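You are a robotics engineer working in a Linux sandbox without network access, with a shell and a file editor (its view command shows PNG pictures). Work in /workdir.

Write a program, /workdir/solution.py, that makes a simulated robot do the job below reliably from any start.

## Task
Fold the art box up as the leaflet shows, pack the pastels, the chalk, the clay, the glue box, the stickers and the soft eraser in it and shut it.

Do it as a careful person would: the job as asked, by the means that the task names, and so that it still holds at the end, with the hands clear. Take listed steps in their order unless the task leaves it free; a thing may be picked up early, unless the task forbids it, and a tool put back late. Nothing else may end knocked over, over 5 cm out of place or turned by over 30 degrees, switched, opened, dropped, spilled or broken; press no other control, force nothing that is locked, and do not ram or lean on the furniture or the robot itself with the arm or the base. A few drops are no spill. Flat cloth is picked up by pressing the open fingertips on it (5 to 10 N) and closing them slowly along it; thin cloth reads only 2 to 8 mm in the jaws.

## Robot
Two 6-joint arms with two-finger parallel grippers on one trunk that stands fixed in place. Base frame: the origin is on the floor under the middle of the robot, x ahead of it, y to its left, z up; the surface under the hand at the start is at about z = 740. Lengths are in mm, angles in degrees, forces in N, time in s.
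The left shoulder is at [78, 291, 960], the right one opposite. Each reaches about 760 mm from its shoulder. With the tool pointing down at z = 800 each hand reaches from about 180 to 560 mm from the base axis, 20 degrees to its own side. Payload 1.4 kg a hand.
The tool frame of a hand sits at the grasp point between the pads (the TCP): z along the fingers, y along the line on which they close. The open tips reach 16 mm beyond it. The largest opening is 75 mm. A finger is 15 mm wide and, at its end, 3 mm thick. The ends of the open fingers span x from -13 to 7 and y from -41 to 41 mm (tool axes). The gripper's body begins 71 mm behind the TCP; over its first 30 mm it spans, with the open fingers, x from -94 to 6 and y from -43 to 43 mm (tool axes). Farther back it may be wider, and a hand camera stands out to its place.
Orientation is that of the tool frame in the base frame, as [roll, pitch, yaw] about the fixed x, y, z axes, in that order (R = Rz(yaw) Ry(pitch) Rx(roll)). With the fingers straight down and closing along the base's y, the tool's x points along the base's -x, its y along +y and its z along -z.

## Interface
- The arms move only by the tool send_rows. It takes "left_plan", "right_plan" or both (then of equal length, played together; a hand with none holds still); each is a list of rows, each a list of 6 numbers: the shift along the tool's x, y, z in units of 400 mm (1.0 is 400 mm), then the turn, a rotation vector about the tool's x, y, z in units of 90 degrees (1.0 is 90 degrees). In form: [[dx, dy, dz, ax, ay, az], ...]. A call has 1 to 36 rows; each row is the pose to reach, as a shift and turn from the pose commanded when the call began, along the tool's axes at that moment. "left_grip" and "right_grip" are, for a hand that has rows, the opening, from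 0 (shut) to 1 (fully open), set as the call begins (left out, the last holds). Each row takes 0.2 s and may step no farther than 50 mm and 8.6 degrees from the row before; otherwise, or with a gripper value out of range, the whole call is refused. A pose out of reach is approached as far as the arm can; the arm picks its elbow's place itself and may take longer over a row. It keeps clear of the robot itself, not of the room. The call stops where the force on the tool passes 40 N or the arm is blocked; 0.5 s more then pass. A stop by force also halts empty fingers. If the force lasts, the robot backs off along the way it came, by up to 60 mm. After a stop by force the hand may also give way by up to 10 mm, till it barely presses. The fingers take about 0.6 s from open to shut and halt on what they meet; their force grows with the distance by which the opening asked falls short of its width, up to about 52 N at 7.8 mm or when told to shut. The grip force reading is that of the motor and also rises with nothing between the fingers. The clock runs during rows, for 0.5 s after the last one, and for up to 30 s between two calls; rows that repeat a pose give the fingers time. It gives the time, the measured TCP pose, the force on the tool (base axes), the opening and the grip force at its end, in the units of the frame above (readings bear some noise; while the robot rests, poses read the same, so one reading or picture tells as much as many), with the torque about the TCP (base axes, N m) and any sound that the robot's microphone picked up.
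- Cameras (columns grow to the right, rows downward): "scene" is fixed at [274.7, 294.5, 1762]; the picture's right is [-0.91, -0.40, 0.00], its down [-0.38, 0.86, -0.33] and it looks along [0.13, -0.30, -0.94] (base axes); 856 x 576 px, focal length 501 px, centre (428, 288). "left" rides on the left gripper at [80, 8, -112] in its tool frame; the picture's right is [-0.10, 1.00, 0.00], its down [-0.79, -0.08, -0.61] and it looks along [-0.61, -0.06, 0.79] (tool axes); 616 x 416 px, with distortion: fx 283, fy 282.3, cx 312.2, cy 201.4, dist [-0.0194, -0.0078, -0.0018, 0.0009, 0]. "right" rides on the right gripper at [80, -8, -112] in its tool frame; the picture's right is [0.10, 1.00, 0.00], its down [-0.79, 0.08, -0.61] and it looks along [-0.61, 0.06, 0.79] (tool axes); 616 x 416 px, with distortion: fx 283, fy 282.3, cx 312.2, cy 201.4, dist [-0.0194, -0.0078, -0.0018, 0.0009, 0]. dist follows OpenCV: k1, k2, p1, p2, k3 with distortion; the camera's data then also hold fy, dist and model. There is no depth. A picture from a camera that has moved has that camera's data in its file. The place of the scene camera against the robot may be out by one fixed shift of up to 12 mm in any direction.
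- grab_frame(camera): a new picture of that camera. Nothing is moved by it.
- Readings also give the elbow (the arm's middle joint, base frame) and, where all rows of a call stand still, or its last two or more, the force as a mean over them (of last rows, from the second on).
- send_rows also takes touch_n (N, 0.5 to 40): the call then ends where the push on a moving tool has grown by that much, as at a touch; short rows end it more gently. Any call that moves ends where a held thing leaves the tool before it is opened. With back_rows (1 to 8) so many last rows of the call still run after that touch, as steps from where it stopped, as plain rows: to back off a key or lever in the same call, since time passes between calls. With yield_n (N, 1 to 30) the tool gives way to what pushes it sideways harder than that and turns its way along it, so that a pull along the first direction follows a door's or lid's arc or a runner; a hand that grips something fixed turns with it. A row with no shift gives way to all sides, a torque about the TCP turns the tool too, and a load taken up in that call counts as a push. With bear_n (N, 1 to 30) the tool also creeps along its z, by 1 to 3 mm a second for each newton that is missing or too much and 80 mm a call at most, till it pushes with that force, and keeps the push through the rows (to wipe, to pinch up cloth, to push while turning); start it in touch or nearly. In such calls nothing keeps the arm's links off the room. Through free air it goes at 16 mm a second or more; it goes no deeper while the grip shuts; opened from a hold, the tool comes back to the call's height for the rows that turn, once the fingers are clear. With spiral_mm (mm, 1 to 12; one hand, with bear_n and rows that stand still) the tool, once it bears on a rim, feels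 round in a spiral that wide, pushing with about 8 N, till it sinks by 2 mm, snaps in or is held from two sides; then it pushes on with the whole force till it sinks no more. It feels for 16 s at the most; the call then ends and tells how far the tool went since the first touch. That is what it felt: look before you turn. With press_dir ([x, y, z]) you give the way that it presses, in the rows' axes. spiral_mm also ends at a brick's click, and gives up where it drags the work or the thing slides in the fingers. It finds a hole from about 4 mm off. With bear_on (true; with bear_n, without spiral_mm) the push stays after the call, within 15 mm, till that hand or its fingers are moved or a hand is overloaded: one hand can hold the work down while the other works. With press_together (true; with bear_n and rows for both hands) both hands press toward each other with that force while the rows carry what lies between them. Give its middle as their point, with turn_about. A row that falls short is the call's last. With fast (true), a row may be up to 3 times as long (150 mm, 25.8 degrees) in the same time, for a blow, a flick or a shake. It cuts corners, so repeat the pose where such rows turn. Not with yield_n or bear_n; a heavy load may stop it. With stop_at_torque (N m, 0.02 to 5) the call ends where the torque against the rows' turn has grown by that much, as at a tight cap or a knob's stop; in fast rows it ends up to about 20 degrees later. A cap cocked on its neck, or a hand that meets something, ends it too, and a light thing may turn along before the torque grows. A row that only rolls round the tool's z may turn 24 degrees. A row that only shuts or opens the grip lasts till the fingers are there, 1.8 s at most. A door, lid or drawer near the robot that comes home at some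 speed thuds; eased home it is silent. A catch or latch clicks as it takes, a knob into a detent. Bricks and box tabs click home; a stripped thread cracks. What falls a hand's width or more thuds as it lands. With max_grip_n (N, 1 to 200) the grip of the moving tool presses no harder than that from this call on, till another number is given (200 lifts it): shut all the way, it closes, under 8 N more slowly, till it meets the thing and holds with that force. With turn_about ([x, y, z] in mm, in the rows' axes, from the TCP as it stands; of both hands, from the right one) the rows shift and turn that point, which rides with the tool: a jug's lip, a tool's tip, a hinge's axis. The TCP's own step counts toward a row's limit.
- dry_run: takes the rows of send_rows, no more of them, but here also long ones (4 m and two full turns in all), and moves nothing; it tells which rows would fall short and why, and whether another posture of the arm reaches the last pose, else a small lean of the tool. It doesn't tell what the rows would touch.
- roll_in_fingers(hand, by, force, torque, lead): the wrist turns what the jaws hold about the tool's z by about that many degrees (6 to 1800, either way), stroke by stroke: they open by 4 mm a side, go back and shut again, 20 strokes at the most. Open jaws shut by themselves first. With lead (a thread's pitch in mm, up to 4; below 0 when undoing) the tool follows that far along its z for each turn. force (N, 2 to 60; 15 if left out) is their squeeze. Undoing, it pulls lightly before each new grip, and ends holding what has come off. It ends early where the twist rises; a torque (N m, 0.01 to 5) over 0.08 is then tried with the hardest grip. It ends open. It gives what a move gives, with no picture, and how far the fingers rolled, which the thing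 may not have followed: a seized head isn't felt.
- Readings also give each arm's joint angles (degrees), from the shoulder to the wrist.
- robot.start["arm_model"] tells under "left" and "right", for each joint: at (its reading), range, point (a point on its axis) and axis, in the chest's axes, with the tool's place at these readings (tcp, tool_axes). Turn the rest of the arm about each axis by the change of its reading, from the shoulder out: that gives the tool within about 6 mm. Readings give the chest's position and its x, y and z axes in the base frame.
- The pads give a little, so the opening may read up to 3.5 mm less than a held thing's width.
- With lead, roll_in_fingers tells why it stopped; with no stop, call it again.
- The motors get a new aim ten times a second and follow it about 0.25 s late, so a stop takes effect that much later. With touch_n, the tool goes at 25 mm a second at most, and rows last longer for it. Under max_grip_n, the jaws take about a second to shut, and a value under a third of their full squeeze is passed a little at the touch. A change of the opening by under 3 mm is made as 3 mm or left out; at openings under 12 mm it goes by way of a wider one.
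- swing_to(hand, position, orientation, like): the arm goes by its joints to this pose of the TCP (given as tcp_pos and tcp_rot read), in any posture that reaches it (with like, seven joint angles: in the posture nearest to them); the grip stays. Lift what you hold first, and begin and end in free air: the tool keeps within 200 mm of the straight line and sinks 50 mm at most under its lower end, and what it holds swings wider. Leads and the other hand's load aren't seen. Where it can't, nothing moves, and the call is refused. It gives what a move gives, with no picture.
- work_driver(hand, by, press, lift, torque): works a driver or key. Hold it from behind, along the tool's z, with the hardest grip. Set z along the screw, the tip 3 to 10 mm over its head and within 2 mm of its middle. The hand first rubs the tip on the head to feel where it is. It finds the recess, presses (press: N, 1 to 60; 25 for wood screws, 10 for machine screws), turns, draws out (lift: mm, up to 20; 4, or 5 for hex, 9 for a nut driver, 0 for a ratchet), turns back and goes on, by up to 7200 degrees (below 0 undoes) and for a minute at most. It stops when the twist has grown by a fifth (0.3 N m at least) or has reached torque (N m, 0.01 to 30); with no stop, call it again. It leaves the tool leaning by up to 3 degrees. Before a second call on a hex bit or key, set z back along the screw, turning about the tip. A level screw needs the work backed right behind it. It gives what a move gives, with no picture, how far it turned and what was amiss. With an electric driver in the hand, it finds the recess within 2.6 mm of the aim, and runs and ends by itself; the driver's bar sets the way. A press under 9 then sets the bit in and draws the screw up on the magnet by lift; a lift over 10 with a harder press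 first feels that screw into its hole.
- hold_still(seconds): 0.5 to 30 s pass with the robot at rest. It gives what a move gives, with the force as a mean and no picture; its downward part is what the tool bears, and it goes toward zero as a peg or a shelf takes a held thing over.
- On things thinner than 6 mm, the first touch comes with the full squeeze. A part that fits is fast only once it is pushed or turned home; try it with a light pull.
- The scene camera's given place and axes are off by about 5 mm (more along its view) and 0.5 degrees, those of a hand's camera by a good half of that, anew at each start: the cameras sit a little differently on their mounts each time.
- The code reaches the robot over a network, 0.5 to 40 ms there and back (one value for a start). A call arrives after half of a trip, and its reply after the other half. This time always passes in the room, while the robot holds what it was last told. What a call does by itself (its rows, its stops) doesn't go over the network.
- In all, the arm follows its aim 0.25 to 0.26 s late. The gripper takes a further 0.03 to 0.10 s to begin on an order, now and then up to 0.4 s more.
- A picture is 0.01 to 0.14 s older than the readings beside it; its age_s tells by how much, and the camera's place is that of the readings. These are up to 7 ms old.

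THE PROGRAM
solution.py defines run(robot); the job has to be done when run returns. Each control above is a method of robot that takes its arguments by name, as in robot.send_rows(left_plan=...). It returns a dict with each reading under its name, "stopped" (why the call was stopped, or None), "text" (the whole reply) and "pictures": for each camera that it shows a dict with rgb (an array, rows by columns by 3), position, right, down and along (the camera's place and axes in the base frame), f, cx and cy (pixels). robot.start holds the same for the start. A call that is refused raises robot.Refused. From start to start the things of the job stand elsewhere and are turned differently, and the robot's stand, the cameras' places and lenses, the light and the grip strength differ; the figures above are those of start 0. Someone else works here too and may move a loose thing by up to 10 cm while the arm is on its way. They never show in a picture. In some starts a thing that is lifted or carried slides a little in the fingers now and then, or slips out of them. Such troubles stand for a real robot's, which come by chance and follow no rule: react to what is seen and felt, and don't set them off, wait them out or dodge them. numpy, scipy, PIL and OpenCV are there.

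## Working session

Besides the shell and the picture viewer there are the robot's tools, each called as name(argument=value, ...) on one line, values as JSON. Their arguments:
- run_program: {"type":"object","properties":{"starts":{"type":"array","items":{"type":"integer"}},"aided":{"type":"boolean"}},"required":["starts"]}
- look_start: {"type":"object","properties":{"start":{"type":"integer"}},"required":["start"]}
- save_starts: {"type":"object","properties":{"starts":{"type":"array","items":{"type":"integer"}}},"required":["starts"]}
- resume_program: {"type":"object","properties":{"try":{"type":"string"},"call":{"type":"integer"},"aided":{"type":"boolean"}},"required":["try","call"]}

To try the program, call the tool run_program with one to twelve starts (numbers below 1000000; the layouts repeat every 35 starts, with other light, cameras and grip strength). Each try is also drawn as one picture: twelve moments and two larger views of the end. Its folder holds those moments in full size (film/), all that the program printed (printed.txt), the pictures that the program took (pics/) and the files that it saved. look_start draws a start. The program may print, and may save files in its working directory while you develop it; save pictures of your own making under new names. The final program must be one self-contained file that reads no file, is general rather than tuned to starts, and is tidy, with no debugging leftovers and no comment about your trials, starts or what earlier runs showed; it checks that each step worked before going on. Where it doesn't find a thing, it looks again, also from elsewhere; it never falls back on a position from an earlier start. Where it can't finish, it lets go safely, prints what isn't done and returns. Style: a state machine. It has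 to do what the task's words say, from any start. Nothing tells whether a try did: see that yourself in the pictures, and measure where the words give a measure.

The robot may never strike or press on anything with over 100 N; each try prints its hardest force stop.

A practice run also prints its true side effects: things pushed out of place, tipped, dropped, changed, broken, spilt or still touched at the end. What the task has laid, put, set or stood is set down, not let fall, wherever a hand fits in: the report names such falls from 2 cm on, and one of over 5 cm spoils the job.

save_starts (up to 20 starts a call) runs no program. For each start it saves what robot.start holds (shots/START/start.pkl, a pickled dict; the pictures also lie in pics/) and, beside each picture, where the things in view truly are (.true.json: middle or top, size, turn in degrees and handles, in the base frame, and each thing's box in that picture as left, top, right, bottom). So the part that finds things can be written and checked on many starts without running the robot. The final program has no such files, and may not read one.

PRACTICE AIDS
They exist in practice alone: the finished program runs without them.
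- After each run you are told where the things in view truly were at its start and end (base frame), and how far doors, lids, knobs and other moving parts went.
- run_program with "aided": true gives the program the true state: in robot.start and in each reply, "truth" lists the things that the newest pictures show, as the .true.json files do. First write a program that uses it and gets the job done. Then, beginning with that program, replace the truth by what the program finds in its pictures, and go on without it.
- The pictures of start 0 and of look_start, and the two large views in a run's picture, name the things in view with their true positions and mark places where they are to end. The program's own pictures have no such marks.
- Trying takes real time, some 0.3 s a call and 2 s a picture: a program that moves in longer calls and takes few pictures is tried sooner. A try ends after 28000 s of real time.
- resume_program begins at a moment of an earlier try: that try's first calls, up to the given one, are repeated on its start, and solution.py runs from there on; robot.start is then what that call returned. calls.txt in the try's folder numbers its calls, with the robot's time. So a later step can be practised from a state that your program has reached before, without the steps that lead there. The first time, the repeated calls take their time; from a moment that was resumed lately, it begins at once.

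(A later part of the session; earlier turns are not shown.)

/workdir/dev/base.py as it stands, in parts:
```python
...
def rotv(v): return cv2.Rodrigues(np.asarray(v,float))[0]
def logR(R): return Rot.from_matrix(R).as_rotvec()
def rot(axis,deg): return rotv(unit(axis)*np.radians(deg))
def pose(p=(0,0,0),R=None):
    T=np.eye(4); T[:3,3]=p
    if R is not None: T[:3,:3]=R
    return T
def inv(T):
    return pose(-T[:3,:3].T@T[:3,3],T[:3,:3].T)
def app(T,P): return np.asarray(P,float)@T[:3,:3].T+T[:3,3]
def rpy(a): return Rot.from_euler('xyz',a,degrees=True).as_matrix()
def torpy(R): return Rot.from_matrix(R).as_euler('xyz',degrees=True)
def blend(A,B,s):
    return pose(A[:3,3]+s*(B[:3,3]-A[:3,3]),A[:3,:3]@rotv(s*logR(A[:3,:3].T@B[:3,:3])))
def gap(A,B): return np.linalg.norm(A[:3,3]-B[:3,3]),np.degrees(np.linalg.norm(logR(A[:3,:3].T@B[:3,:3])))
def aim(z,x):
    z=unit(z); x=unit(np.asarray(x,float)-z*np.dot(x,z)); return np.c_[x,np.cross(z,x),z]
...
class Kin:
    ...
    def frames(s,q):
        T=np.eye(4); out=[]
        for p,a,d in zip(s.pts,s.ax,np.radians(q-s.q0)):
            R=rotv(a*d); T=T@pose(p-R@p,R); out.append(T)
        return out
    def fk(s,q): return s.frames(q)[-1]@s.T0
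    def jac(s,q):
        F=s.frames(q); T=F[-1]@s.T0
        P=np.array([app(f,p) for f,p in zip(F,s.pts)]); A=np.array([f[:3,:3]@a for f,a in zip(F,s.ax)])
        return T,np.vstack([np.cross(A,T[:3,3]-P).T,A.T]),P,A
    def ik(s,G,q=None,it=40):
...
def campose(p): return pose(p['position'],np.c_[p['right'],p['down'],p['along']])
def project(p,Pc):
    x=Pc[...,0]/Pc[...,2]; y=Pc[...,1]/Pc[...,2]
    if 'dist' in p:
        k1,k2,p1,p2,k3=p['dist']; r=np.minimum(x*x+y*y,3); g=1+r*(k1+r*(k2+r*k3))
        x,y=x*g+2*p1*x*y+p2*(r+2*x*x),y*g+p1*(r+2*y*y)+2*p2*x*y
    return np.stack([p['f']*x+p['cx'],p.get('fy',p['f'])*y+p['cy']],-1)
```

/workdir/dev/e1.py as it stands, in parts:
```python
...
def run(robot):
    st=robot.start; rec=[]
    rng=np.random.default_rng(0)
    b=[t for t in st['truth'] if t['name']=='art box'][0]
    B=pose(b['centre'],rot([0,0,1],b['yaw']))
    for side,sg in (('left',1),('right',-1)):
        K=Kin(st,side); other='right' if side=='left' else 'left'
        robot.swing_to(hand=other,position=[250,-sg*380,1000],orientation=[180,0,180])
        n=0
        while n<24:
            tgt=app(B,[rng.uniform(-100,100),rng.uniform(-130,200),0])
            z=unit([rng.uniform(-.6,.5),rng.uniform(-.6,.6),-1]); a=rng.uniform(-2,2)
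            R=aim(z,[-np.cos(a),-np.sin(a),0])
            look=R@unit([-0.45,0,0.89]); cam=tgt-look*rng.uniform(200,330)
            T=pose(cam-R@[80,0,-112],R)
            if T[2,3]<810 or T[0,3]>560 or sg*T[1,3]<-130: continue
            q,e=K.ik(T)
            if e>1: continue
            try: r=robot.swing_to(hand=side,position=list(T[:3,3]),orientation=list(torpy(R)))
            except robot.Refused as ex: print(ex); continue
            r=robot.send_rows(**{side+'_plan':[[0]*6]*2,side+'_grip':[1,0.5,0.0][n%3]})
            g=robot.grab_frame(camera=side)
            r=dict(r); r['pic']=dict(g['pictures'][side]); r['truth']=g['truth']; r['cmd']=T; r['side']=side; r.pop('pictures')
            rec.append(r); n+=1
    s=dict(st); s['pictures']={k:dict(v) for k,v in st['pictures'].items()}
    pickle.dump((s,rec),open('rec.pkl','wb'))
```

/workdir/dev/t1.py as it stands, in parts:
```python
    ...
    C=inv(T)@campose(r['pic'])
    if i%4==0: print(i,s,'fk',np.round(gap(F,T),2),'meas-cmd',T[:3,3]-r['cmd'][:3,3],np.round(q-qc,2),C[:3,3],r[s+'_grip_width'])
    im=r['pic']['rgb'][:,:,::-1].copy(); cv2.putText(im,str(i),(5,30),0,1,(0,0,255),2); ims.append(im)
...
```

View /tmp/a.png

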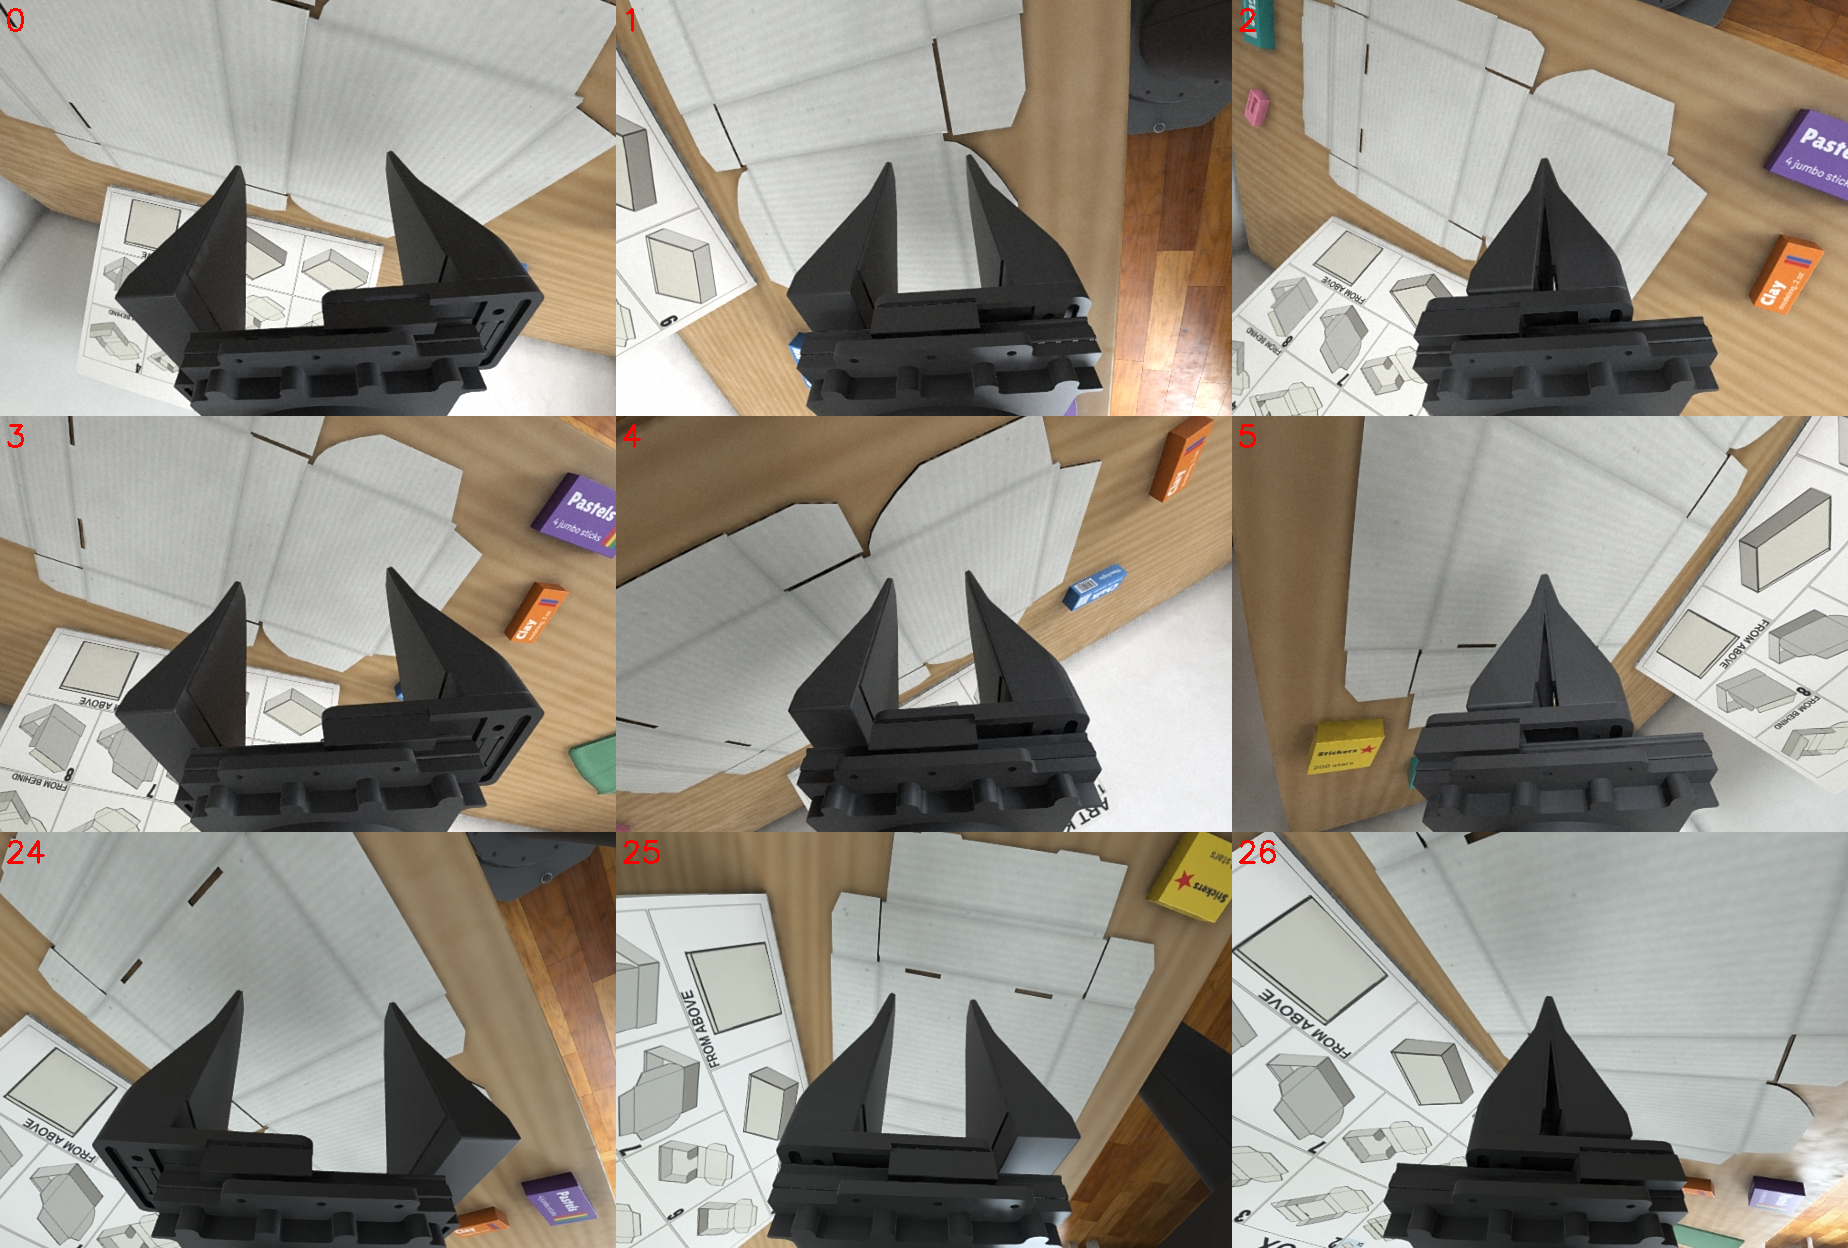

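```bash
cd /workdir/dev; cat > t2.py <<'EOF'
from base import *
import json
S=2.0
xs=np.arange(-190,190,1/S); ys=np.arange(-230,380,1/S)
Y,X=np.meshgrid(ys,xs)
def rect(p,T):
    P=np.stack([X,Y,0*X+1.4],-1); uv=project(p,app(inv(campose(p))@T,P)).astype(np.float32)
    return cv2.remap(p['rgb'],uv[...,0],uv[...,1],cv2.INTER_CUBIC)
ims=[]
for s in (22,15,12,13,29,25,2,3,10,28,33,34,9):
    d=pickle.load(open(f'../shots/{s}/start.pkl','rb'))
    b=json.load(open(f'../shots/{s}/pics/000_scene.true.json'))['things'][0]
    im=rect(d['pictures']['scene'],pose([*b['centre'][:2],741.4],rot([0,0,1],b['yaw'])))
    ims.append(im)
def feat(im):
    f=im.astype(np.float32); w=np.clip((f[...,2]/(f[...,0]+5)-0.6)*4,0,1)*(f.mean(2)>70); return cv2.GaussianBlur(w.astype(np.float32),(0,0),2)
ref=feat(ims[0]); out=[]
mask=cv2.dilate((cv2.connectedComponents((ref>0.5).astype(np.uint8))[1]==cv2.connectedComponents((ref>0.5).astype(np.uint8))[1][380,460]).astype(np.uint8),np.ones((31,31)))
for im in ims:
    W=np.eye(3,dtype=np.float32)
    try: cc,W=cv2.findTransformECC(ref*mask,feat(im)*cv2.dilate(mask,np.ones((31,31))),W,cv2.MOTION_HOMOGRAPHY,(3,100,1e-6),None,5)
    except Exception as e: continue
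    o=cv2.warpPerspective(im,W,im.shape[1::-1],flags=cv2.INTER_CUBIC|cv2.WARP_INVERSE_MAP).astype(np.float32)
    o*=190/np.median(o[300:460,400:900].reshape(-1,3),0); out.append(o)
m=np.clip(np.median(out,0),0,255).astype(np.uint8)[:,:,::-1].copy()
m=cv2.resize(m,None,fx=1.5,fy=1.5,interpolation=cv2.INTER_CUBIC)
for v in range(-200,380,50): cv2.line(m,(int((v+230)*3),0),(int((v+230)*3),20),(0,0,255),1); cv2.putText(m,str(v),(int((v+230)*3)-15,35),0,.5,(0,0,255))
for v in range(-150,190,50): cv2.line(m,(0,int((v+190)*3)),(20,int((v+190)*3)),(0,0,255),1); cv2.putText(m,str(v),(22,int((v+190)*3)+5),0,.5,(0,0,255))
cv2.imwrite('/tmp/a.png',m)
EOF
python3 t2.py
```

```text
(no output)
```

View /tmp/a.png

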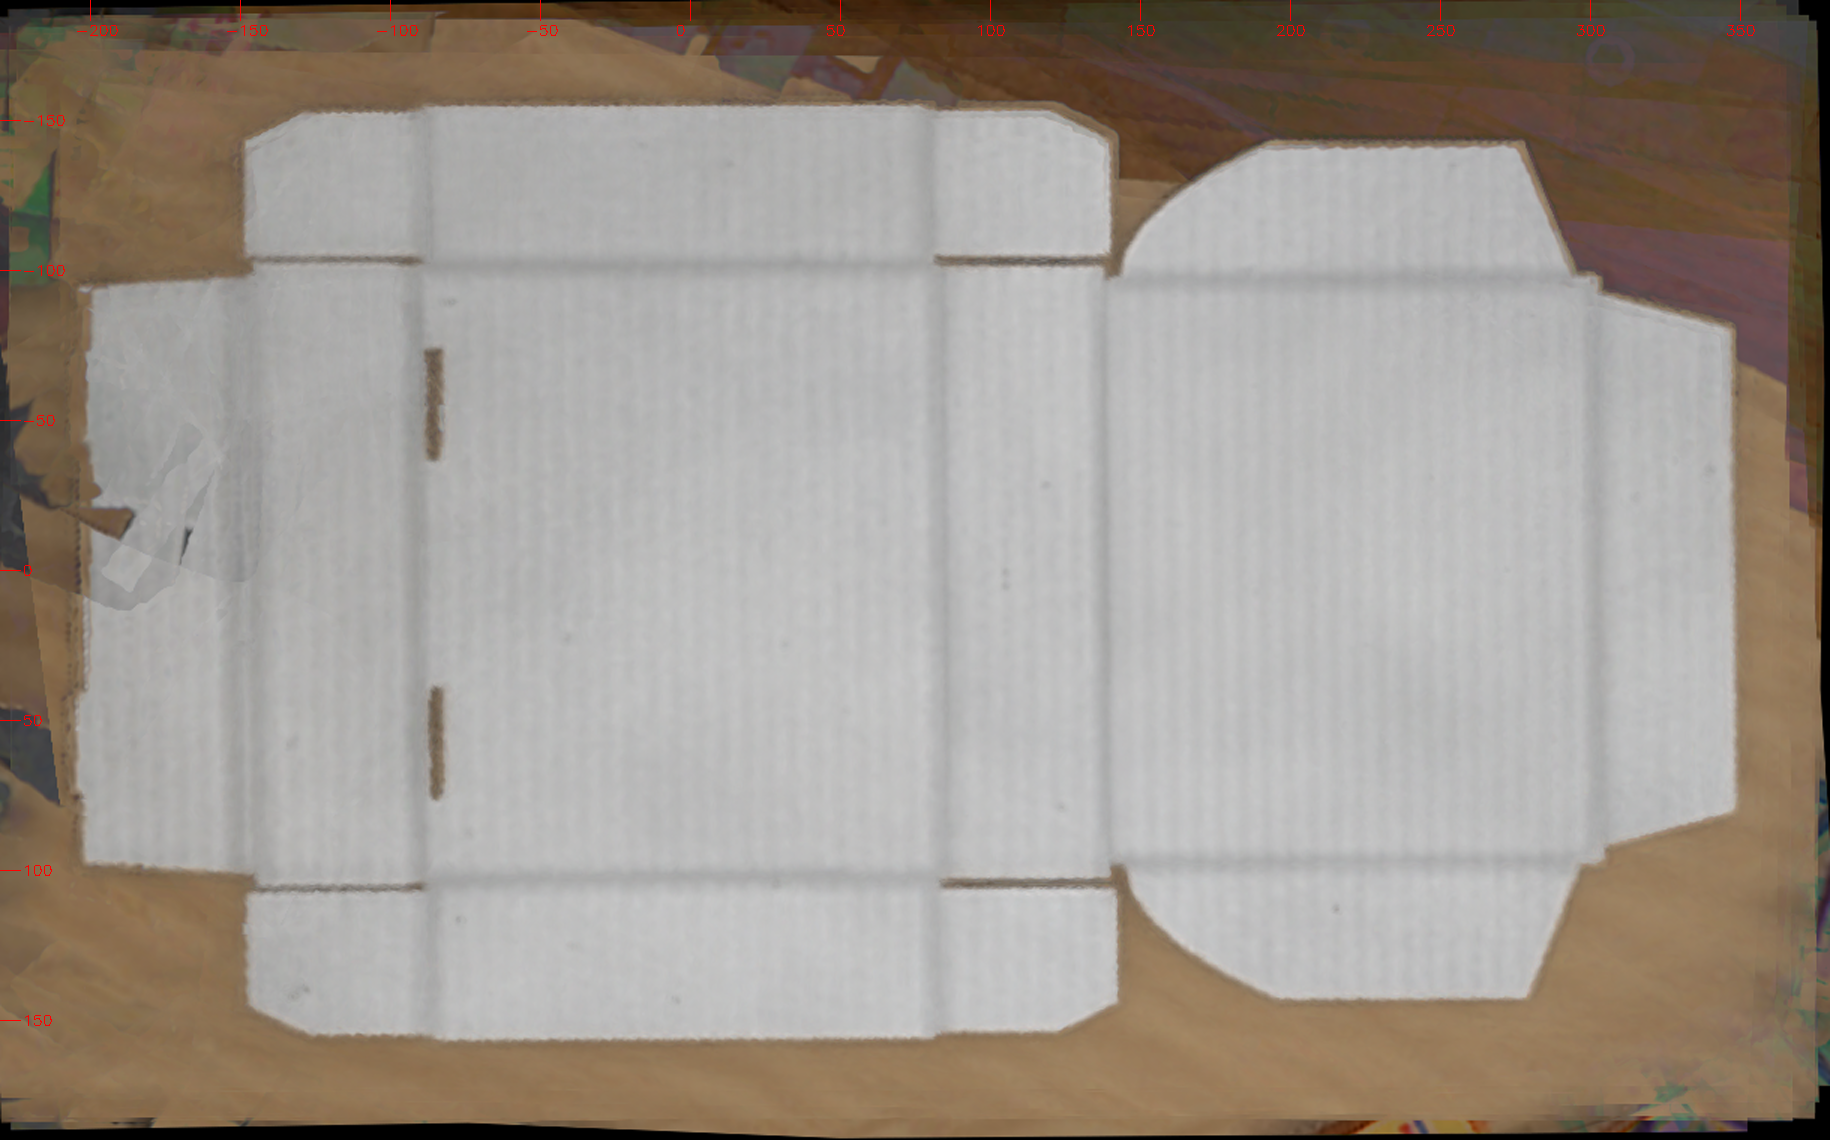

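```bash
cd /workdir/dev; cat > t3.py <<'EOF'
from base import *
from scipy.optimize import least_squares
from scipy.ndimage import map_coordinates
st,rec=pickle.load(open('../runs/004_start25/rec.pkl','rb'))
P0=dict(iy=-196,ix=95.5,ix2=99.5,ty=-198.5,t0=40,t1=74,fx=101.5,ex0=104.5,ex1=152.5,ey=142.5,cx=141.5,cy=123,sx=154.8,
 wx=140.5,wy0=146,wy1=196,wy2=281,wy3=297,wa=110,way=152,wb=125,wby=169,lx0=91,lx1=80,ly=348,s0=37.5,s1=74.5,sy0=-83,sy1=-77.5)
names=list(P0)
def segs(v):
    p=type('o',(),dict(zip(names,v)))
    L=[[(0,p.iy),(p.t0-3,p.iy)],[(p.t0+2,p.ty),(p.t1-2,p.ty)],[(p.t1+3,p.iy),(p.ix,p.iy),(p.ix2,-146.5)],
       [(p.fx,-139),(p.fx,-88)],[(p.ex0,-88),(p.ex0,-p.ey),(p.cx,-p.ey),(p.ex1,-p.cy),(p.ex1,-86)],[(p.sx,-82),(p.sx,82)],
       [(p.ex1,86),(p.ex1,p.cy),(p.cx,p.ey),(p.ex0,p.ey),(p.ex0,88)],[(p.fx,88),(p.fx,139)],
       [(97.1,p.wy0),(110,p.way),(125,p.wby),(p.wx,p.wy1),(p.wx,p.wy2),(97.1,p.wy3)],[(p.lx0,302.8),(p.lx1,p.ly),(0,p.ly)],
       [(p.s0,p.sy0),(p.s0,p.sy1),(p.s1,p.sy1),(p.s1,p.sy0),(p.s0,p.sy0)]]
    S=[(a,b) for l in L for a,b in zip(l,l[1:])]
    S=np.array(S,float); M=S[:,::-1]*[-1,1]
    return np.concatenate([S,M])
v0=np.array(list(P0.values()),float)
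S=segs(v0); idx=[];fr=[]
for i,(a,b) in enumerate(S):
    l=np.linalg.norm(b-a); n=max(1,int((l-4)/4))
    for k in range(n): idx.append(i); fr.append((2+(k+.5)/n*(l-4))/l)
idx=np.array(idx); fr=np.array(fr)[:,None]
def pts(v):
    S=segs(v); P=S[idx,0]*(1-fr)+S[idx,1]*fr; D=S[idx,1]-S[idx,0]; D/=np.linalg.norm(D,axis=1)[:,None]
    return np.c_[P,np.full(len(P),1.4)],np.c_[D,0*D[:,0]]
def dT(x): return pose(x[:3],rotv(x[3:6]/200))
def match(p,T,v,rad):
    if 'L' not in p:
        f=p['rgb'].astype(np.float32); p['L']=cv2.GaussianBlur(f[...,2],(0,0),0.6)
        dark=((f.max(2)<95)&(f.max(2)-f.min(2)<22)).astype(np.uint8)
        p['M']=cv2.dilate(cv2.morphologyEx(dark,cv2.MORPH_OPEN,np.ones((6,6))),np.ones((9,9)))
    P,D=pts(v); Pc=app(T,P); uv=project(p,Pc); t=project(p,app(T,P+D))-uv; t/=np.linalg.norm(t,axis=1)[:,None]
    n=np.c_[t[:,1],-t[:,0]]; o=project(p,app(T,P+np.c_[D[:,1],-D[:,0],0*D[:,0]]))-uv; n*=np.sign((n*o).sum(1))[:,None]
    s=np.arange(-rad-3,rad+3.01,0.5); Q=uv[:,None]+s[None,:,None]*n[:,None]
    h,w=p['L'].shape
    ok=(Pc[:,2]>40)&(uv[:,0]>4)&(uv[:,0]<w-5)&(uv[:,1]>4)&(uv[:,1]<h-5)
    I=sum(map_coordinates(p['L'],[Q[...,1]+k*t[:,1:2],Q[...,0]+k*t[:,0:1]],order=1,mode='nearest') for k in(-1,0,1))/3
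    M=map_coordinates(p['M'],[Q[...,1],Q[...,0]],order=0,mode='nearest')
    g=(I[:,:-2]-I[:,2:]); g[M[:,1:-1]>0]=0
    sc=g*np.exp(-0.5*(s[1:-1]/rad)**2)*(I[:,:-2]>70)
    k=np.argmax(sc[:,4:-4],1)+4; r=np.arange(len(k))
    for _ in range(2): k=np.clip(k+(g[r,k+1]>g[r,k])-(g[r,k-1]>g[r,k]),1,g.shape[1]-2)
    a,b,c=g[r,k-1],g[r,k],g[r,k+1]; d=s[1:-1][k]+0.5*np.clip(0.5*(a-c)/np.minimum(a-2*b+c,-1e-6),-1,1)
    ok&=(b>10)&(M[r,len(s)//2]==0)
    return np.where(ok)[0],(uv+d[:,None]*n)[ok],n[ok]
def res(p,T,v,m,P=None):
    if P is None: P=pts(v)[0]
    return ((project(p,app(T,P[m[0]]))-m[1])*m[2]).sum(1)
B=pose([461,-111,741.4],rot([0,0,1],-0.4))
def fit(p,T,v,rads):
    P=pts(v)[0]
    for rad in rads:
        m=match(p,T,v,rad)
        x=least_squares(lambda x:np.r_[res(p,dT(x)@T,v,m,P),x*0.02],np.zeros(6),loss='cauchy',f_scale=max(rad/6,0.4)).x; T=dT(x)@T
    r=res(p,T,v,m,P); return T,m,(np.abs(r)<0.8).sum(),np.median(np.abs(r))
if __name__=='__main__':
    v=v0.copy()
    for r in rec: r['T']=inv(campose(r['pic']))@B
    for it in range(4):
        for r in rec:
            r['T'],r['m'],r['n'],r['med']=fit(r['pic'],r['T'],v,[30,20,12,8,4,3] if it==0 else [4,2])
        good=[r for r in rec if r['med']<0.6 and r['n']>60]
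        def f(x):
            P=pts(x)[0]; return np.concatenate([res(r['pic'],r['T'],x,r['m'],P) for r in good]+[(x-v0)*0.05])
        v=least_squares(f,v,loss='cauchy',f_scale=0.5).x
        print(len(good),np.median([r['med'] for r in good]))
    print({k:round(float(x),1) for k,x in zip(names,v)})
    for i,r in enumerate(rec):
        E=inv(campose(r['pic']))@B@inv(r['T']); s=r['side']; Tt=pose(r[s+'_tcp_pos'],rpy(r[s+'_tcp_rot']))
        true=campose(r['pic'])@E@inv(campose(r['pic']))@Tt
        if i%2==0: print(i,r['n'],round(r['med'],2),'tcp err',true[:3,3]-Tt[:3,3],'rot',np.degrees(logR(true[:3,:3]@Tt[:3,:3].T)))
    for r in rec: r['pic'].pop('L'); r['pic'].pop('M')
    pickle.dump((st,rec,v),open('/tmp/fit.pkl','wb'))
EOF
time python3 t3.py
```

```text
48 0.2512059779829925
48 0.17059708391633338
48 0.1364685394820236
48 0.10934692011222158
{'iy': -196.6, 'ix': 95.7, 'ix2': 98.6, 'ty': -199.6, 't0': 40.4, 't1': 74.0, 'fx': 101.5, 'ex0': 104.7, 'ex1': 152.4, 'ey': 143.1, 'cx': 142.4, 'cy': 123.1, 'sx': 154.3, 'wx': 141.7, 'wy0': 145.7, 'wy1': 194.4, 'wy2': 279.0, 'wy3': 296.5, 'wa': 110.0, 'way': 149.4, 'wb': 125.0, 'wby': 164.8, 'lx0': 92.2, 'lx1': 80.3, 'ly': 347.8, 's0': 37.5, 's1': 74.3, 'sy0': -81.9, 'sy1': -77.4}
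0 228 0.13 tcp err [3.4 3.  2.8] rot [ 2.  -1.1 -2.2]
2 357 0.11 tcp err [ 5.6  3.4 -1.7] rot [ 0.7 -1.9 -2.4]
4 303 0.16 tcp err [ 5.6 -0.6  2.2] rot [ 1.7 -0.4 -2.3]
6 343 0.12 tcp err [ 2.9 -2.4  3.4] rot [ 1.4 -1.4 -2.3]
8 291 0.11 tcp err [4.9 4.5 1.2] rot [ 2.2 -1.8 -1.5]
10 133 0.12 tcp err [ 2.2  6.8 -0.3] rot [ 1.8 -0.9 -2. ]
12 151 0.09 tcp err [ 2.8  5.  -3.8] rot [ 1.4 -1.7 -2.3]
14 316 0.14 tcp err [3.4 3.6 2.2] rot [ 2.  -1.5 -2. ]
16 216 0.12 tcp err [ 6.4 -1.8  0. ] rot [ 0.9 -1.1 -2.3]
18 167 0.09 tcp err [ 2.6 -4.1 -1. ] rot [ 1.6 -1.  -2.5]
20 302 0.12 tcp err [ 4.8  3.1 -2.5] rot [ 1.4 -1.4 -2.6]
22 276 0.1 tcp err [ 4.6 -1.2  1.1] rot [ 1.  -1.8 -2.1]
24 178 0.11 tcp err [ 1.7  2.9 -2.6] rot [ 0.7 -2.1 -2.4]
26 127 0.07 tcp err [0.8 1.8 0.1] rot [ 1.1 -0.8 -2.6]
28 145 0.12 tcp err [ 1.1 -3.2 -0.5] rot [ 0.1 -1.3 -2.8]
30 336 0.11 tcp err [ 3.2  0.2 -2.4] rot [-0.6 -0.5 -2.5]
32 237 0.11 tcp err [ 2.   1.3 -2.1] rot [ 0.  -1.9 -2.8]
34 217 0.14 tcp err [ 2.2 -1.  -2.3] rot [-0.2 -0.4 -2.7]
36 262 0.1 tcp err [ 0.5 -1.  -1.7] rot [ 0.3 -2.1 -2.5]
38 105 0.07 tcp err [ 1.9  0.9 -3.2] rot [ 1.3 -3.5 -1.9]
40 345 0.09 tcp err [ 3.  -2.1 -1.2] rot [ 0.  -0.5 -2.7]
42 309 0.11 tcp err [ 4.1 -0.2 -1. ] rot [ 1.2 -2.2 -2.5]
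44 235 0.07 tcp err [ 1.3 -3.3 -1. ] rot [ 0.2 -1.1 -2.9]
46 207 0.19 tcp err [ 2.9 -2.7 -2.5] rot [-0.6 -0.2 -2.8]
real	0m13.119s
user	0m16.090s
sys	0m0.249s
```

```bash
cd /workdir/dev; cat > t4.py <<'EOF'
from base import *
from scipy.optimize import least_squares
st,rec,v=pickle.load(open('/tmp/fit.pkl','rb'))
def dT(x): return pose(x[:3],rotv(np.radians(x[3:6])))
B0=pose([461,-111,741.4],rot([0,0,1],-0.4))
np.set_printoptions(precision=2)
def grav(K,q):
    F=K.frames(q); T,Jm,P,A=K.jac(q)
    c=[(P[1]+P[2])/2,(P[2]+P[3])/2,P[4],app(T,[-44,0,-100])]; m=[1.4,1.0,0.6,0.9]; first=[1,2,3,5]
    tau=np.zeros(6)
    for ci,mi,f in zip(c,m,first):
        for j in range(f+1): tau[j]+=A[j]@np.cross((ci-P[j])/1000,[0,0,-9.81*mi])
    return tau
for side in ('left','right'):
    K=Kin(st,side); R=[r for r in rec if r['side']==side]
    prev=K.q0
    for r in R:
        r['q']=np.array(r[side+'_joint angles'])[J]; r['dir']=np.sign(r['q']-prev); prev=r['q']; r['tau']=grav(K,r['q'])
        r['Tm']=pose(r[side+'_tcp_pos'],rpy(r[side+'_tcp_rot']))
        r['C']=inv(r['Tm'])@campose(r['pic'])
    C0=blend(R[0]['C'],R[0]['C'],0)
    print('C spread',np.std([r['C'][:3,3] for r in R],0), np.std([np.degrees(logR(r['C'][:3,:3]@C0[:3,:3].T)) for r in R],0), np.mean([r['C'][:3,3] for r in R],0))
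    C0[:3,3]=np.mean([r['C'][:3,3] for r in R],0); C0[:3,:3]=Rot.from_matrix([r['C'][:3,:3] for r in R]).mean().as_matrix()
    print('start C',(inv(K.T0)@campose(st['pictures'][side]))[:3].round(3).tolist())
    for src in ('fk','tcp','cam'):
      for mode in ('off','off+sag','off+sag+sgn','off+sag+sgn+dir'):
        def f(x,raw=False):
            out=[]
            for r in R:
                dq=x[:6].copy()
                if 'sag' in mode: dq+=x[15:21]*r['tau']
                if 'sgn' in mode: dq+=x[21:27]*np.tanh(r['tau']/0.05)
                if 'dir' in mode: dq+=x[27:33]*r['dir']
                D=K.fk(r['q']+dq)@inv(K.fk(r['q']))
                Tm={'fk':K.fk(r['q']),'tcp':r['Tm'],'cam':campose(r['pic'])@inv(C0)}[src]
                Tt=D@Tm
                obs=B0@dT([x[12],x[13],0,0,0,x[14]])@inv(r['T'])@inv(dT(x[6:12])@C0)
                out.append(np.r_[obs[:3,3]-Tt[:3,3],np.degrees(logR(obs[:3,:3]@Tt[:3,:3].T))*3])
            if raw: return np.array(out)
            return np.r_[np.ravel(out),x[:6]/3,x[6:9]/3,x[9:12]/0.5,x[12:15]/0.5,x[15:]/1]
        x=least_squares(f,np.zeros(33)).x; e=f(x,True)
        print(side,src,mode,'rms',e.std(0)/[1,1,1,3,3,3])
        if src=='fk': print('    off',x[:6],'cam',x[6:12],'B',x[12:15],'\n    sag',x[15:21],'sgn',x[21:27],'dir',x[27:])
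EOF
time python3 t4.py
```

```text
C spread [0.69 0.57 0.34] [0.05 0.04 0.04] [  81.34    7.27 -110.63]
start C [[-0.098, -0.787, -0.609, 81.778], [0.995, -0.078, -0.06, 7.08], [-0.0, -0.612, 0.791, -110.618]]
left fk off rms [0.82 0.87 1.22 0.2  0.12 0.21]
    off [ 0.24  0.26  0.29 -0.64  1.06 -2.56] cam [-5.19 -0.77 -2.8  -0.31 -0.2   0.07] B [-0.05  0.08 -0.24] 
    sag [0. 0. 0. 0. 0. 0.] sgn [0. 0. 0. 0. 0. 0.] dir [0. 0. 0. 0. 0. 0.]
left fk off+sag rms [0.71 0.71 1.04 0.17 0.11 0.21]
    off [ 0.24 -0.73  0.78 -0.71  1.07 -2.56] cam [-5.23 -0.8  -1.41 -0.3  -0.19  0.08] B [-0.12  0.16 -0.25] 
    sag [-0.    0.08 -0.1   0.55 -0.46  0.  ] sgn [0. 0. 0. 0. 0. 0.] dir [0. 0. 0. 0. 0. 0.]
left fk off+sag+sgn rms [0.71 0.71 1.03 0.18 0.1  0.21]
    off [ 0.24 -0.67  0.74 -0.83  1.08 -2.55] cam [-5.2  -0.82 -1.38 -0.3  -0.19  0.08] B [-0.12  0.16 -0.25] 
    sag [-0.    0.08 -0.1   0.53 -0.7   0.  ] sgn [ 0.   -0.07  0.08  0.14  0.05  0.  ] dir [0. 0. 0. 0. 0. 0.]
left fk off+sag+sgn+dir rms [0.69 0.62 1.01 0.18 0.11 0.18]
    off [ 0.24 -0.55  0.8  -0.91  1.08 -2.54] cam [-5.17 -0.88 -1.99 -0.28 -0.2   0.08] B [-0.09  0.13 -0.24] 
    sag [ 0.    0.07 -0.12  0.52 -0.71 -0.  ] sgn [ 0.   -0.06  0.09  0.16  0.02 -0.02] dir [-0.05 -0.03 -0.02  0.02 -0.1  -0.1 ]
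left tcp off rms [0.79 0.81 1.11 0.19 0.13 0.21]
left tcp off+sag rms [0.67 0.61 0.92 0.16 0.12 0.21]
left tcp off+sag+sgn rms [0.68 0.59 0.91 0.16 0.11 0.21]
left tcp off+sag+sgn+dir rms [0.66 0.51 0.89 0.16 0.11 0.18]
left cam off rms [0.78 0.84 1.21 0.2  0.13 0.21]
left cam off+sag rms [0.66 0.61 1.01 0.16 0.12 0.21]
left cam off+sag+sgn rms [0.67 0.61 1.   0.17 0.11 0.21]
left cam off+sag+sgn+dir rms [0.64 0.54 0.98 0.17 0.11 0.18]
C spread [0.43 0.64 0.32] [0.04 0.04 0.03] [  80.49   -7.43 -112.04]
start C [[0.096, -0.788, -0.608, 80.891], [0.995, 0.077, 0.058, -7.314], [0.001, -0.611, 0.792, -111.958]]
right fk off rms [0.81 0.82 0.6  0.2  0.14 0.1 ]
    off [ 0.29 -0.18  0.8  -1.46  0.75  2.89] cam [-2.73 -1.84  0.15  0.03 -0.54  0.12] B [ 1.45  0.7  -0.08] 
    sag [0. 0. 0. 0. 0. 0.] sgn [0. 0. 0. 0. 0. 0.] dir [0. 0. 0. 0. 0. 0.]
right fk off+sag rms [0.68 0.81 0.56 0.16 0.16 0.1 ]
    off [ 0.32 -1.04  0.48 -1.43  0.79  2.93] cam [-2.76 -1.96  1.32  0.03 -0.5   0.12] B [ 1.06  0.52 -0.08] 
    sag [-0.    0.06  0.1   0.14  0.55  0.  ] sgn [0. 0. 0. 0. 0. 0.] dir [0. 0. 0. 0. 0. 0.]
right fk off+sag+sgn rms [0.68 0.81 0.56 0.16 0.16 0.1 ]
    off [ 0.31 -0.95  0.45 -1.25  0.8   2.93] cam [-2.75 -1.94  1.36  0.02 -0.49  0.12] B [ 1.05  0.51 -0.07] 
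    sag [0.   0.06 0.1  0.16 0.24 0.  ] sgn [ 0.   -0.11  0.05 -0.19  0.07  0.03] dir [0. 0. 0. 0. 0. 0.]
right fk off+sag+sgn+dir rms [0.66 0.77 0.55 0.15 0.16 0.09]
    off [ 0.32 -1.05  0.57 -1.21  0.79  2.94] cam [-2.7  -2.    1.56  0.04 -0.48  0.12] B [ 0.99  0.49 -0.1 ] 
    sag [-0.    0.07  0.07  0.14 -0.11  0.  ] sgn [ 0.   -0.12  0.06 -0.19  0.09  0.01] dir [ 0.03 -0.02 -0.02 -0.03 -0.09 -0.06]
right tcp off rms [0.81 0.78 0.56 0.19 0.15 0.09]
right tcp off+sag rms [0.65 0.76 0.52 0.15 0.16 0.09]
right tcp off+sag+sgn rms [0.65 0.76 0.52 0.15 0.16 0.09]
right tcp off+sag+sgn+dir rms [0.64 0.75 0.52 0.14 0.16 0.09]
right cam off rms [0.77 0.76 0.51 0.2  0.14 0.11]
right cam off+sag rms [0.65 0.73 0.49 0.16 0.15 0.1 ]
right cam off+sag+sgn rms [0.64 0.73 0.49 0.16 0.15 0.1 ]
right cam off+sag+sgn+dir rms [0.63 0.72 0.48 0.15 0.15 0.1 ]
real	0m44.289s
user	0m43.950s
sys	0m0.089s
```

```bash
cd /workdir/dev; cat > t5.py <<'EOF'
from base import *
d=pickle.load(open('../shots/8/start.pkl','rb')); p=d['pictures']['scene']
T=pose(d['left_tcp_pos'],rpy(d['left_tcp_rot'])); C=inv(campose(p))@T
print('scene cam in tool',inv(C)[:3,3])
# rectify onto plane y=+37.5 and y=-37.5
S=4; X,Z=np.meshgrid(np.arange(-130,110,1/S),np.arange(-190,40,1/S))
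out=[]
for y in (37.5,-37.5):
    uv=project(p,app(C,np.stack([X,0*X+y,Z],-1))).astype(np.float32)
    m=cv2.remap(p['rgb'],uv[...,0],uv[...,1],cv2.INTER_CUBIC)[:,:,::-1]; m=(255*(m/255.)**0.55).astype(np.uint8)
    for v in range(-120,110,20): cv2.line(m,((v+130)*S,0),((v+130)*S,2000),(0,0,255) if v==0 else (0,160,0),1); cv2.putText(m,str(v),((v+130)*S,15),0,.5,(0,0,255))
    for v in range(-180,40,20): cv2.line(m,(0,(v+190)*S),(2000,(v+190)*S),(0,0,255) if v==0 else (0,160,0),1); cv2.putText(m,str(v),(0,(v+190)*S),0,.5,(0,0,255))
    out.append(m)
cv2.imwrite('/tmp/a.png',np.hstack(out))
EOF
python3 t5.py
```

```text
scene cam in tool [ 378.8  315.5 -137.7]
```

View /tmp/a.png

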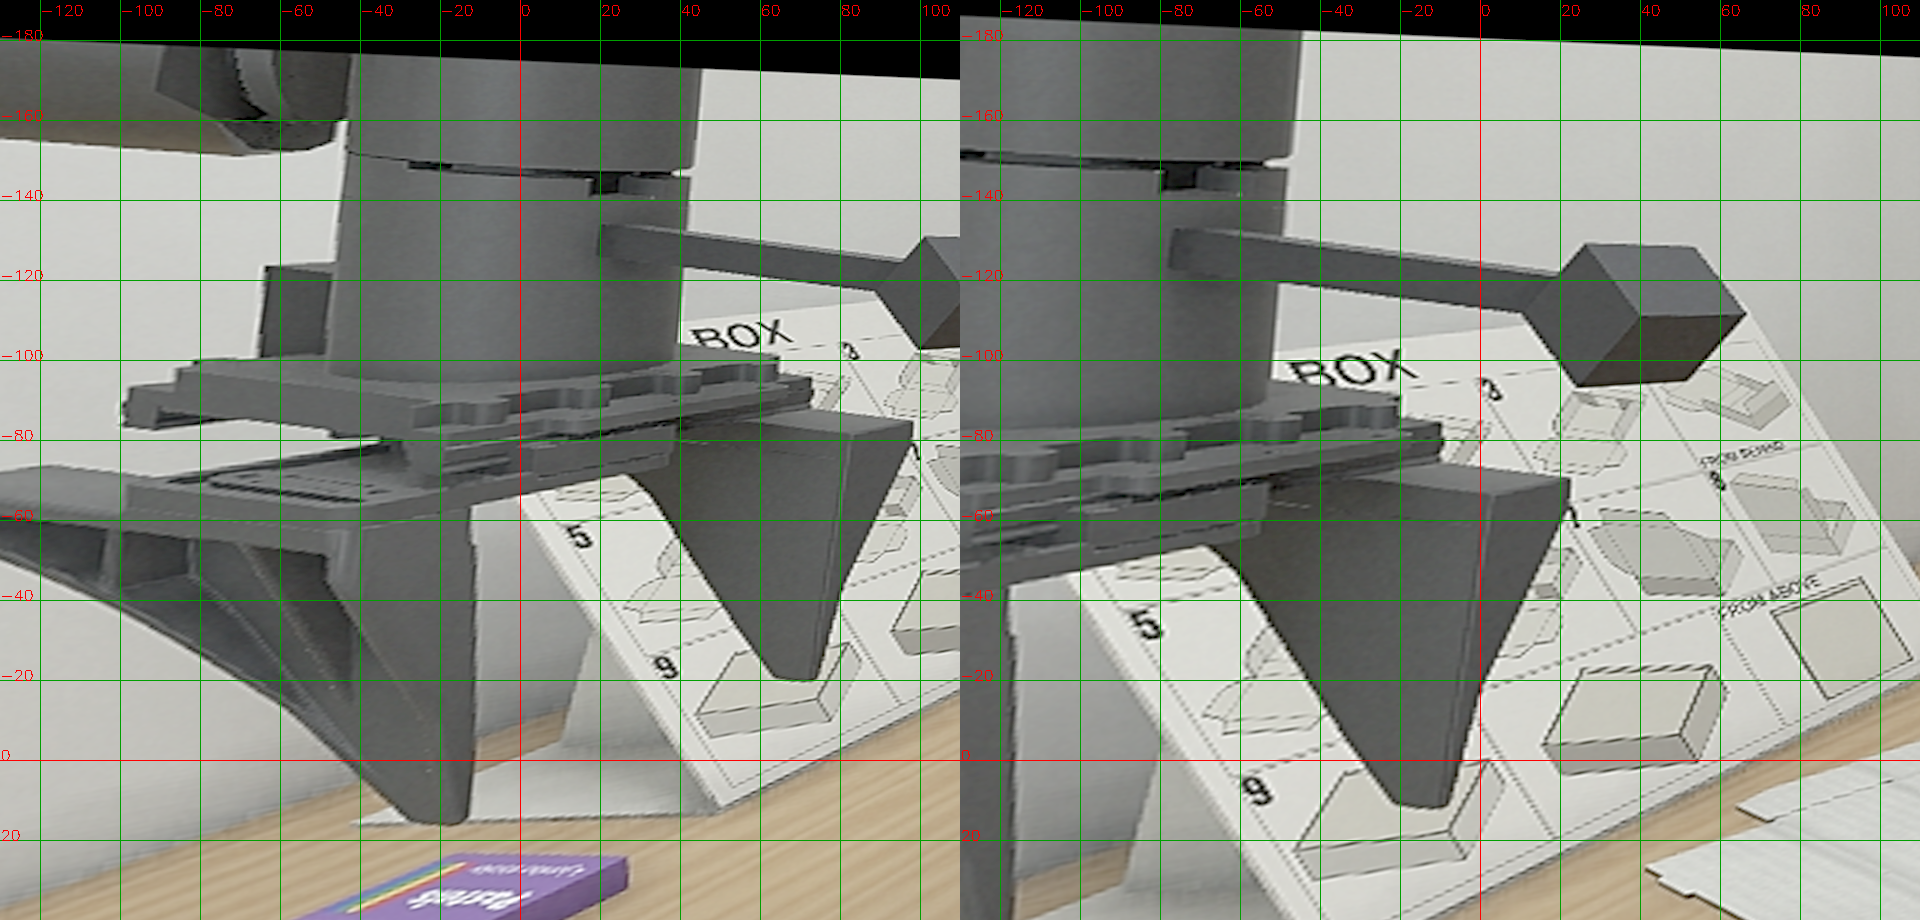

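```bash
cd /workdir/dev; cat > mot.py <<'EOF'
from base import *
LOG=[None]
def log(*a):
    if LOG[0] is None: LOG[0]=open('log.txt','w')
    print(*a,file=LOG[0],flush=True)
CAL25={'left':[0.24,0.26,0.29,-0.64,1.06,-2.56],'right':[0.29,-0.18,0.8,-1.46,0.75,2.89]}
class Arm:
    def __init__(s,st,side):
        s.side=side; s.K=Kin(st,side); s.dq=np.array(CAL25[side]); s.read(st); s.cmd=s.meas.copy(); s.qc=s.q.copy()
    def read(s,r):
        n=s.side; s.q=np.array(r[n+'_joint angles'])[J]; s.meas=pose(r[n+'_tcp_pos'],rpy(r[n+'_tcp_rot']))
        s.F=np.array(r.get(n+'_mean force',r[n+'_wrist_force'])); s.w=r[n+'_grip_width']
    def true(s): return s.K.fk(s.q+s.dq)@inv(s.K.fk(s.q))@s.meas
    def tocmd(s,G):
        q,e=s.K.ik(G,s.qc+s.dq)
        if e>1: log('UNREACHABLE',s.side,round(e,1),q)
        s.qc=q-s.dq; return s.K.fk(s.qc)
class Bot:
    def __init__(s,robot):
        s.r=robot; s.A={n:Arm(robot.start,n) for n in ('left','right')}; s.L=s.A['left']; s.R=s.A['right']; s.T={}; s.n=0; s.ims=[]
        for t in robot.start.get('truth',[]): s.T[t['name']]=t
    def upd(s,r):
        for a in s.A.values(): a.read(r)
        s.t=r['time_s']
        extra=[l for l in r['text'].split('\n') if not l.startswith(('left','right','chest','time_s'))]
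        if extra: log('   >>',extra)
        return r
    def swing(s,a,G):
        C=a.tocmd(G); s.upd(s.r.swing_to(hand=a.side,position=list(C[:3,3]),orientation=list(torpy(C[:3,:3])))); a.cmd=C
    def go(s,paths,grip={},step=25,turn=8,hold=0,**kw):
        paths={a:[a.tocmd(G) for G in (p if isinstance(p,list) else [p])] for a,p in paths.items()}
        rows={a:[] for a in paths}; prev={a:a.cmd for a in paths}
        for k in range(max(len(p) for p in paths.values())):
            tg={a:p[min(k,len(p)-1)] for a,p in paths.items()}
            n=max(max(1,int(np.ceil(max(np.array(gap(prev[a],tg[a]))/[step,turn])))) for a in paths)
            for a in paths: rows[a]+=[blend(prev[a],tg[a],(i+1)/n) for i in range(n)]
            prev=tg
        for a in paths: rows[a]+=[rows[a][-1]]*hold
        N=len(next(iter(rows.values())))
        for i in range(0,N,36):
            args=dict(kw)
            for a in paths:
                D=[inv(a.cmd)@C for C in rows[a][i:i+36]]
                args[a.side+'_plan']=[[*map(float,d[:3,3]/400),*map(float,logR(d[:3,:3])/(np.pi/2))] for d in D]
                if a in grip: args[a.side+'_grip']=float(np.clip(grip[a]/75,0,1))
            r=s.upd(s.r.send_rows(**args))
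            for a in paths:
                if r['stopped']:
                    cand=[a.cmd]+rows[a][i:i+36]; cand=[blend(u,v,f) for u,v in zip(cand,cand[1:]) for f in np.linspace(0,1,11)]
                    a.cmd=min(cand,key=lambda C:np.dot(gap(C,a.meas),[1,2]))
                else: a.cmd=rows[a][i:i+36][-1]
            if r['stopped']: return r
        return r
    def snap(s,tag,cams=('scene','left','right')):
        seen={}; ims=[]
        for c in cams:
            g=s.r.grab_frame(camera=c)
            for t in g.get('truth',[]): seen[t['name']]=t
            im=g['pictures'][c]['rgb'][:,:,::-1]
            if c=='scene': im=im[130:130+312,270:270+462]; im=cv2.resize(im,(616,416),interpolation=cv2.INTER_CUBIC)
            ims.append(im)
        s.T.update(seen); im=np.hstack(ims); cv2.putText(im,tag,(5,25),0,.8,(0,0,255),2); cv2.imwrite(f'snap_{s.n:02d}.png',im); s.n+=1
        b=seen.get('art box')
        log('SNAP',s.n-1,tag,(b['centre'],b['yaw'],b['tilt']) if b else '',{''.join(w[0] for w in n.split()[2:]) if n!='art box lid' else 'lid':t['now'] for n,t in seen.items() if 'now' in t and abs(t['now'])>0.5})
    def box(s):
        b=s.T['art box']; return pose([*b['centre'][:2],740],rot([0,0,1],b['yaw']))
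def tip(p,R,off=(0,0,16)): return pose(np.asarray(p,float)-R@np.asarray(off,float),R)
EOF
cat > e2.py <<'EOF'
from mot import *
def run(robot):
    b=Bot(robot); L,R=b.L,b.R; B=pose([461,-111,740],rot([0,0,1],-0.4))
    b.swing(R,pose([300,-300,900],aim([0,0,-1],[-1,0,0])))
    RL=aim([0,-0.5,-1],[0,-1,0]); RL=aim([0,-0.6,-1],[-1,0,0])
    b.swing(L,B@tip([20,50,60],RL))
    b.go({L:B@tip([20,50,10],RL)},{L:0},hold=2)
    for z in (5,2,0,-2,-4,-6,-8,-10):
        b.go({L:B@tip([20,50,z],RL)},hold=3); log('z',z,app(inv(B)@L.true(),[0,0,16]),L.F)
    # outer finger: tool y along box x
    def G(x,z,tilt,y=-30):
        Rr=rot([0,1,0],-tilt)@aim([0,0,-1],[0,1,0])   # tool y = +x
        return B@tip([x,y,z],Rr,(0,-37.5,16))
    def rep(t): log(t,app(inv(B)@R.true(),[0,-37.5,16]),R.F,'L',app(inv(B)@L.true(),[0,0,16]),L.F)
    b.swing(R,G(-162,60,20,30)); 
    b.go({R:G(-162,10,20,-20)},hold=2); rep('above')
    for z in (3,0,-2):
        b.go({R:G(-162,z,20,-20)},hold=3); rep(z)
    for x in (-158,-154,-150,-146):
        b.go({R:G(x,-1,20,-20)},hold=3); rep(x)
    b.snap('edge')
    for a in (5,10,20,30):
        r=45; b.go({R:G(-101.5-r*np.cos(np.radians(a)),r*np.sin(np.radians(a)),20,-20)},hold=3); rep(a)
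    b.snap('30')
EOF
cat > ../solution.py <<'EOF'
import sys; sys.path.insert(0,'/workdir/dev')
from e2 import run
EOF
cat > /workdir/dev/show.py <<'EOF'
import sys,glob,cv2,numpy as np,os
d=sorted(glob.glob('/workdir/runs/*'),key=lambda p:int(os.path.basename(p).split('_')[0]))[-1]
a=sys.argv[1:]
if a and not a[0].isdigit(): d=glob.glob('/workdir/runs/'+a[0][1:]+'*')[0]; a=a[1:]
f=sorted(glob.glob(d+'/snap_*.png'))
if a: f=[f[int(i)] for i in a]
ims=[cv2.imread(x) for x in f]
if ims:
    w=max(i.shape[1] for i in ims); per=max(1,1900//w); ims=[np.pad(i,((0,0),(0,w-i.shape[1]),(0,0))) for i in ims]
    while len(ims)%per: ims.append(ims[0]*0)
    m=np.vstack([np.hstack(ims[i:i+per]) for i in range(0,len(ims),per)]); s=min(1,1500/m.shape[1],1600/m.shape[0])
    cv2.imwrite('/tmp/a.png',cv2.resize(m,None,fx=s,fy=s,interpolation=cv2.INTER_AREA))
if not a: print(open(d+'/log.txt').read())
EOF
```

```text
(no output)
```

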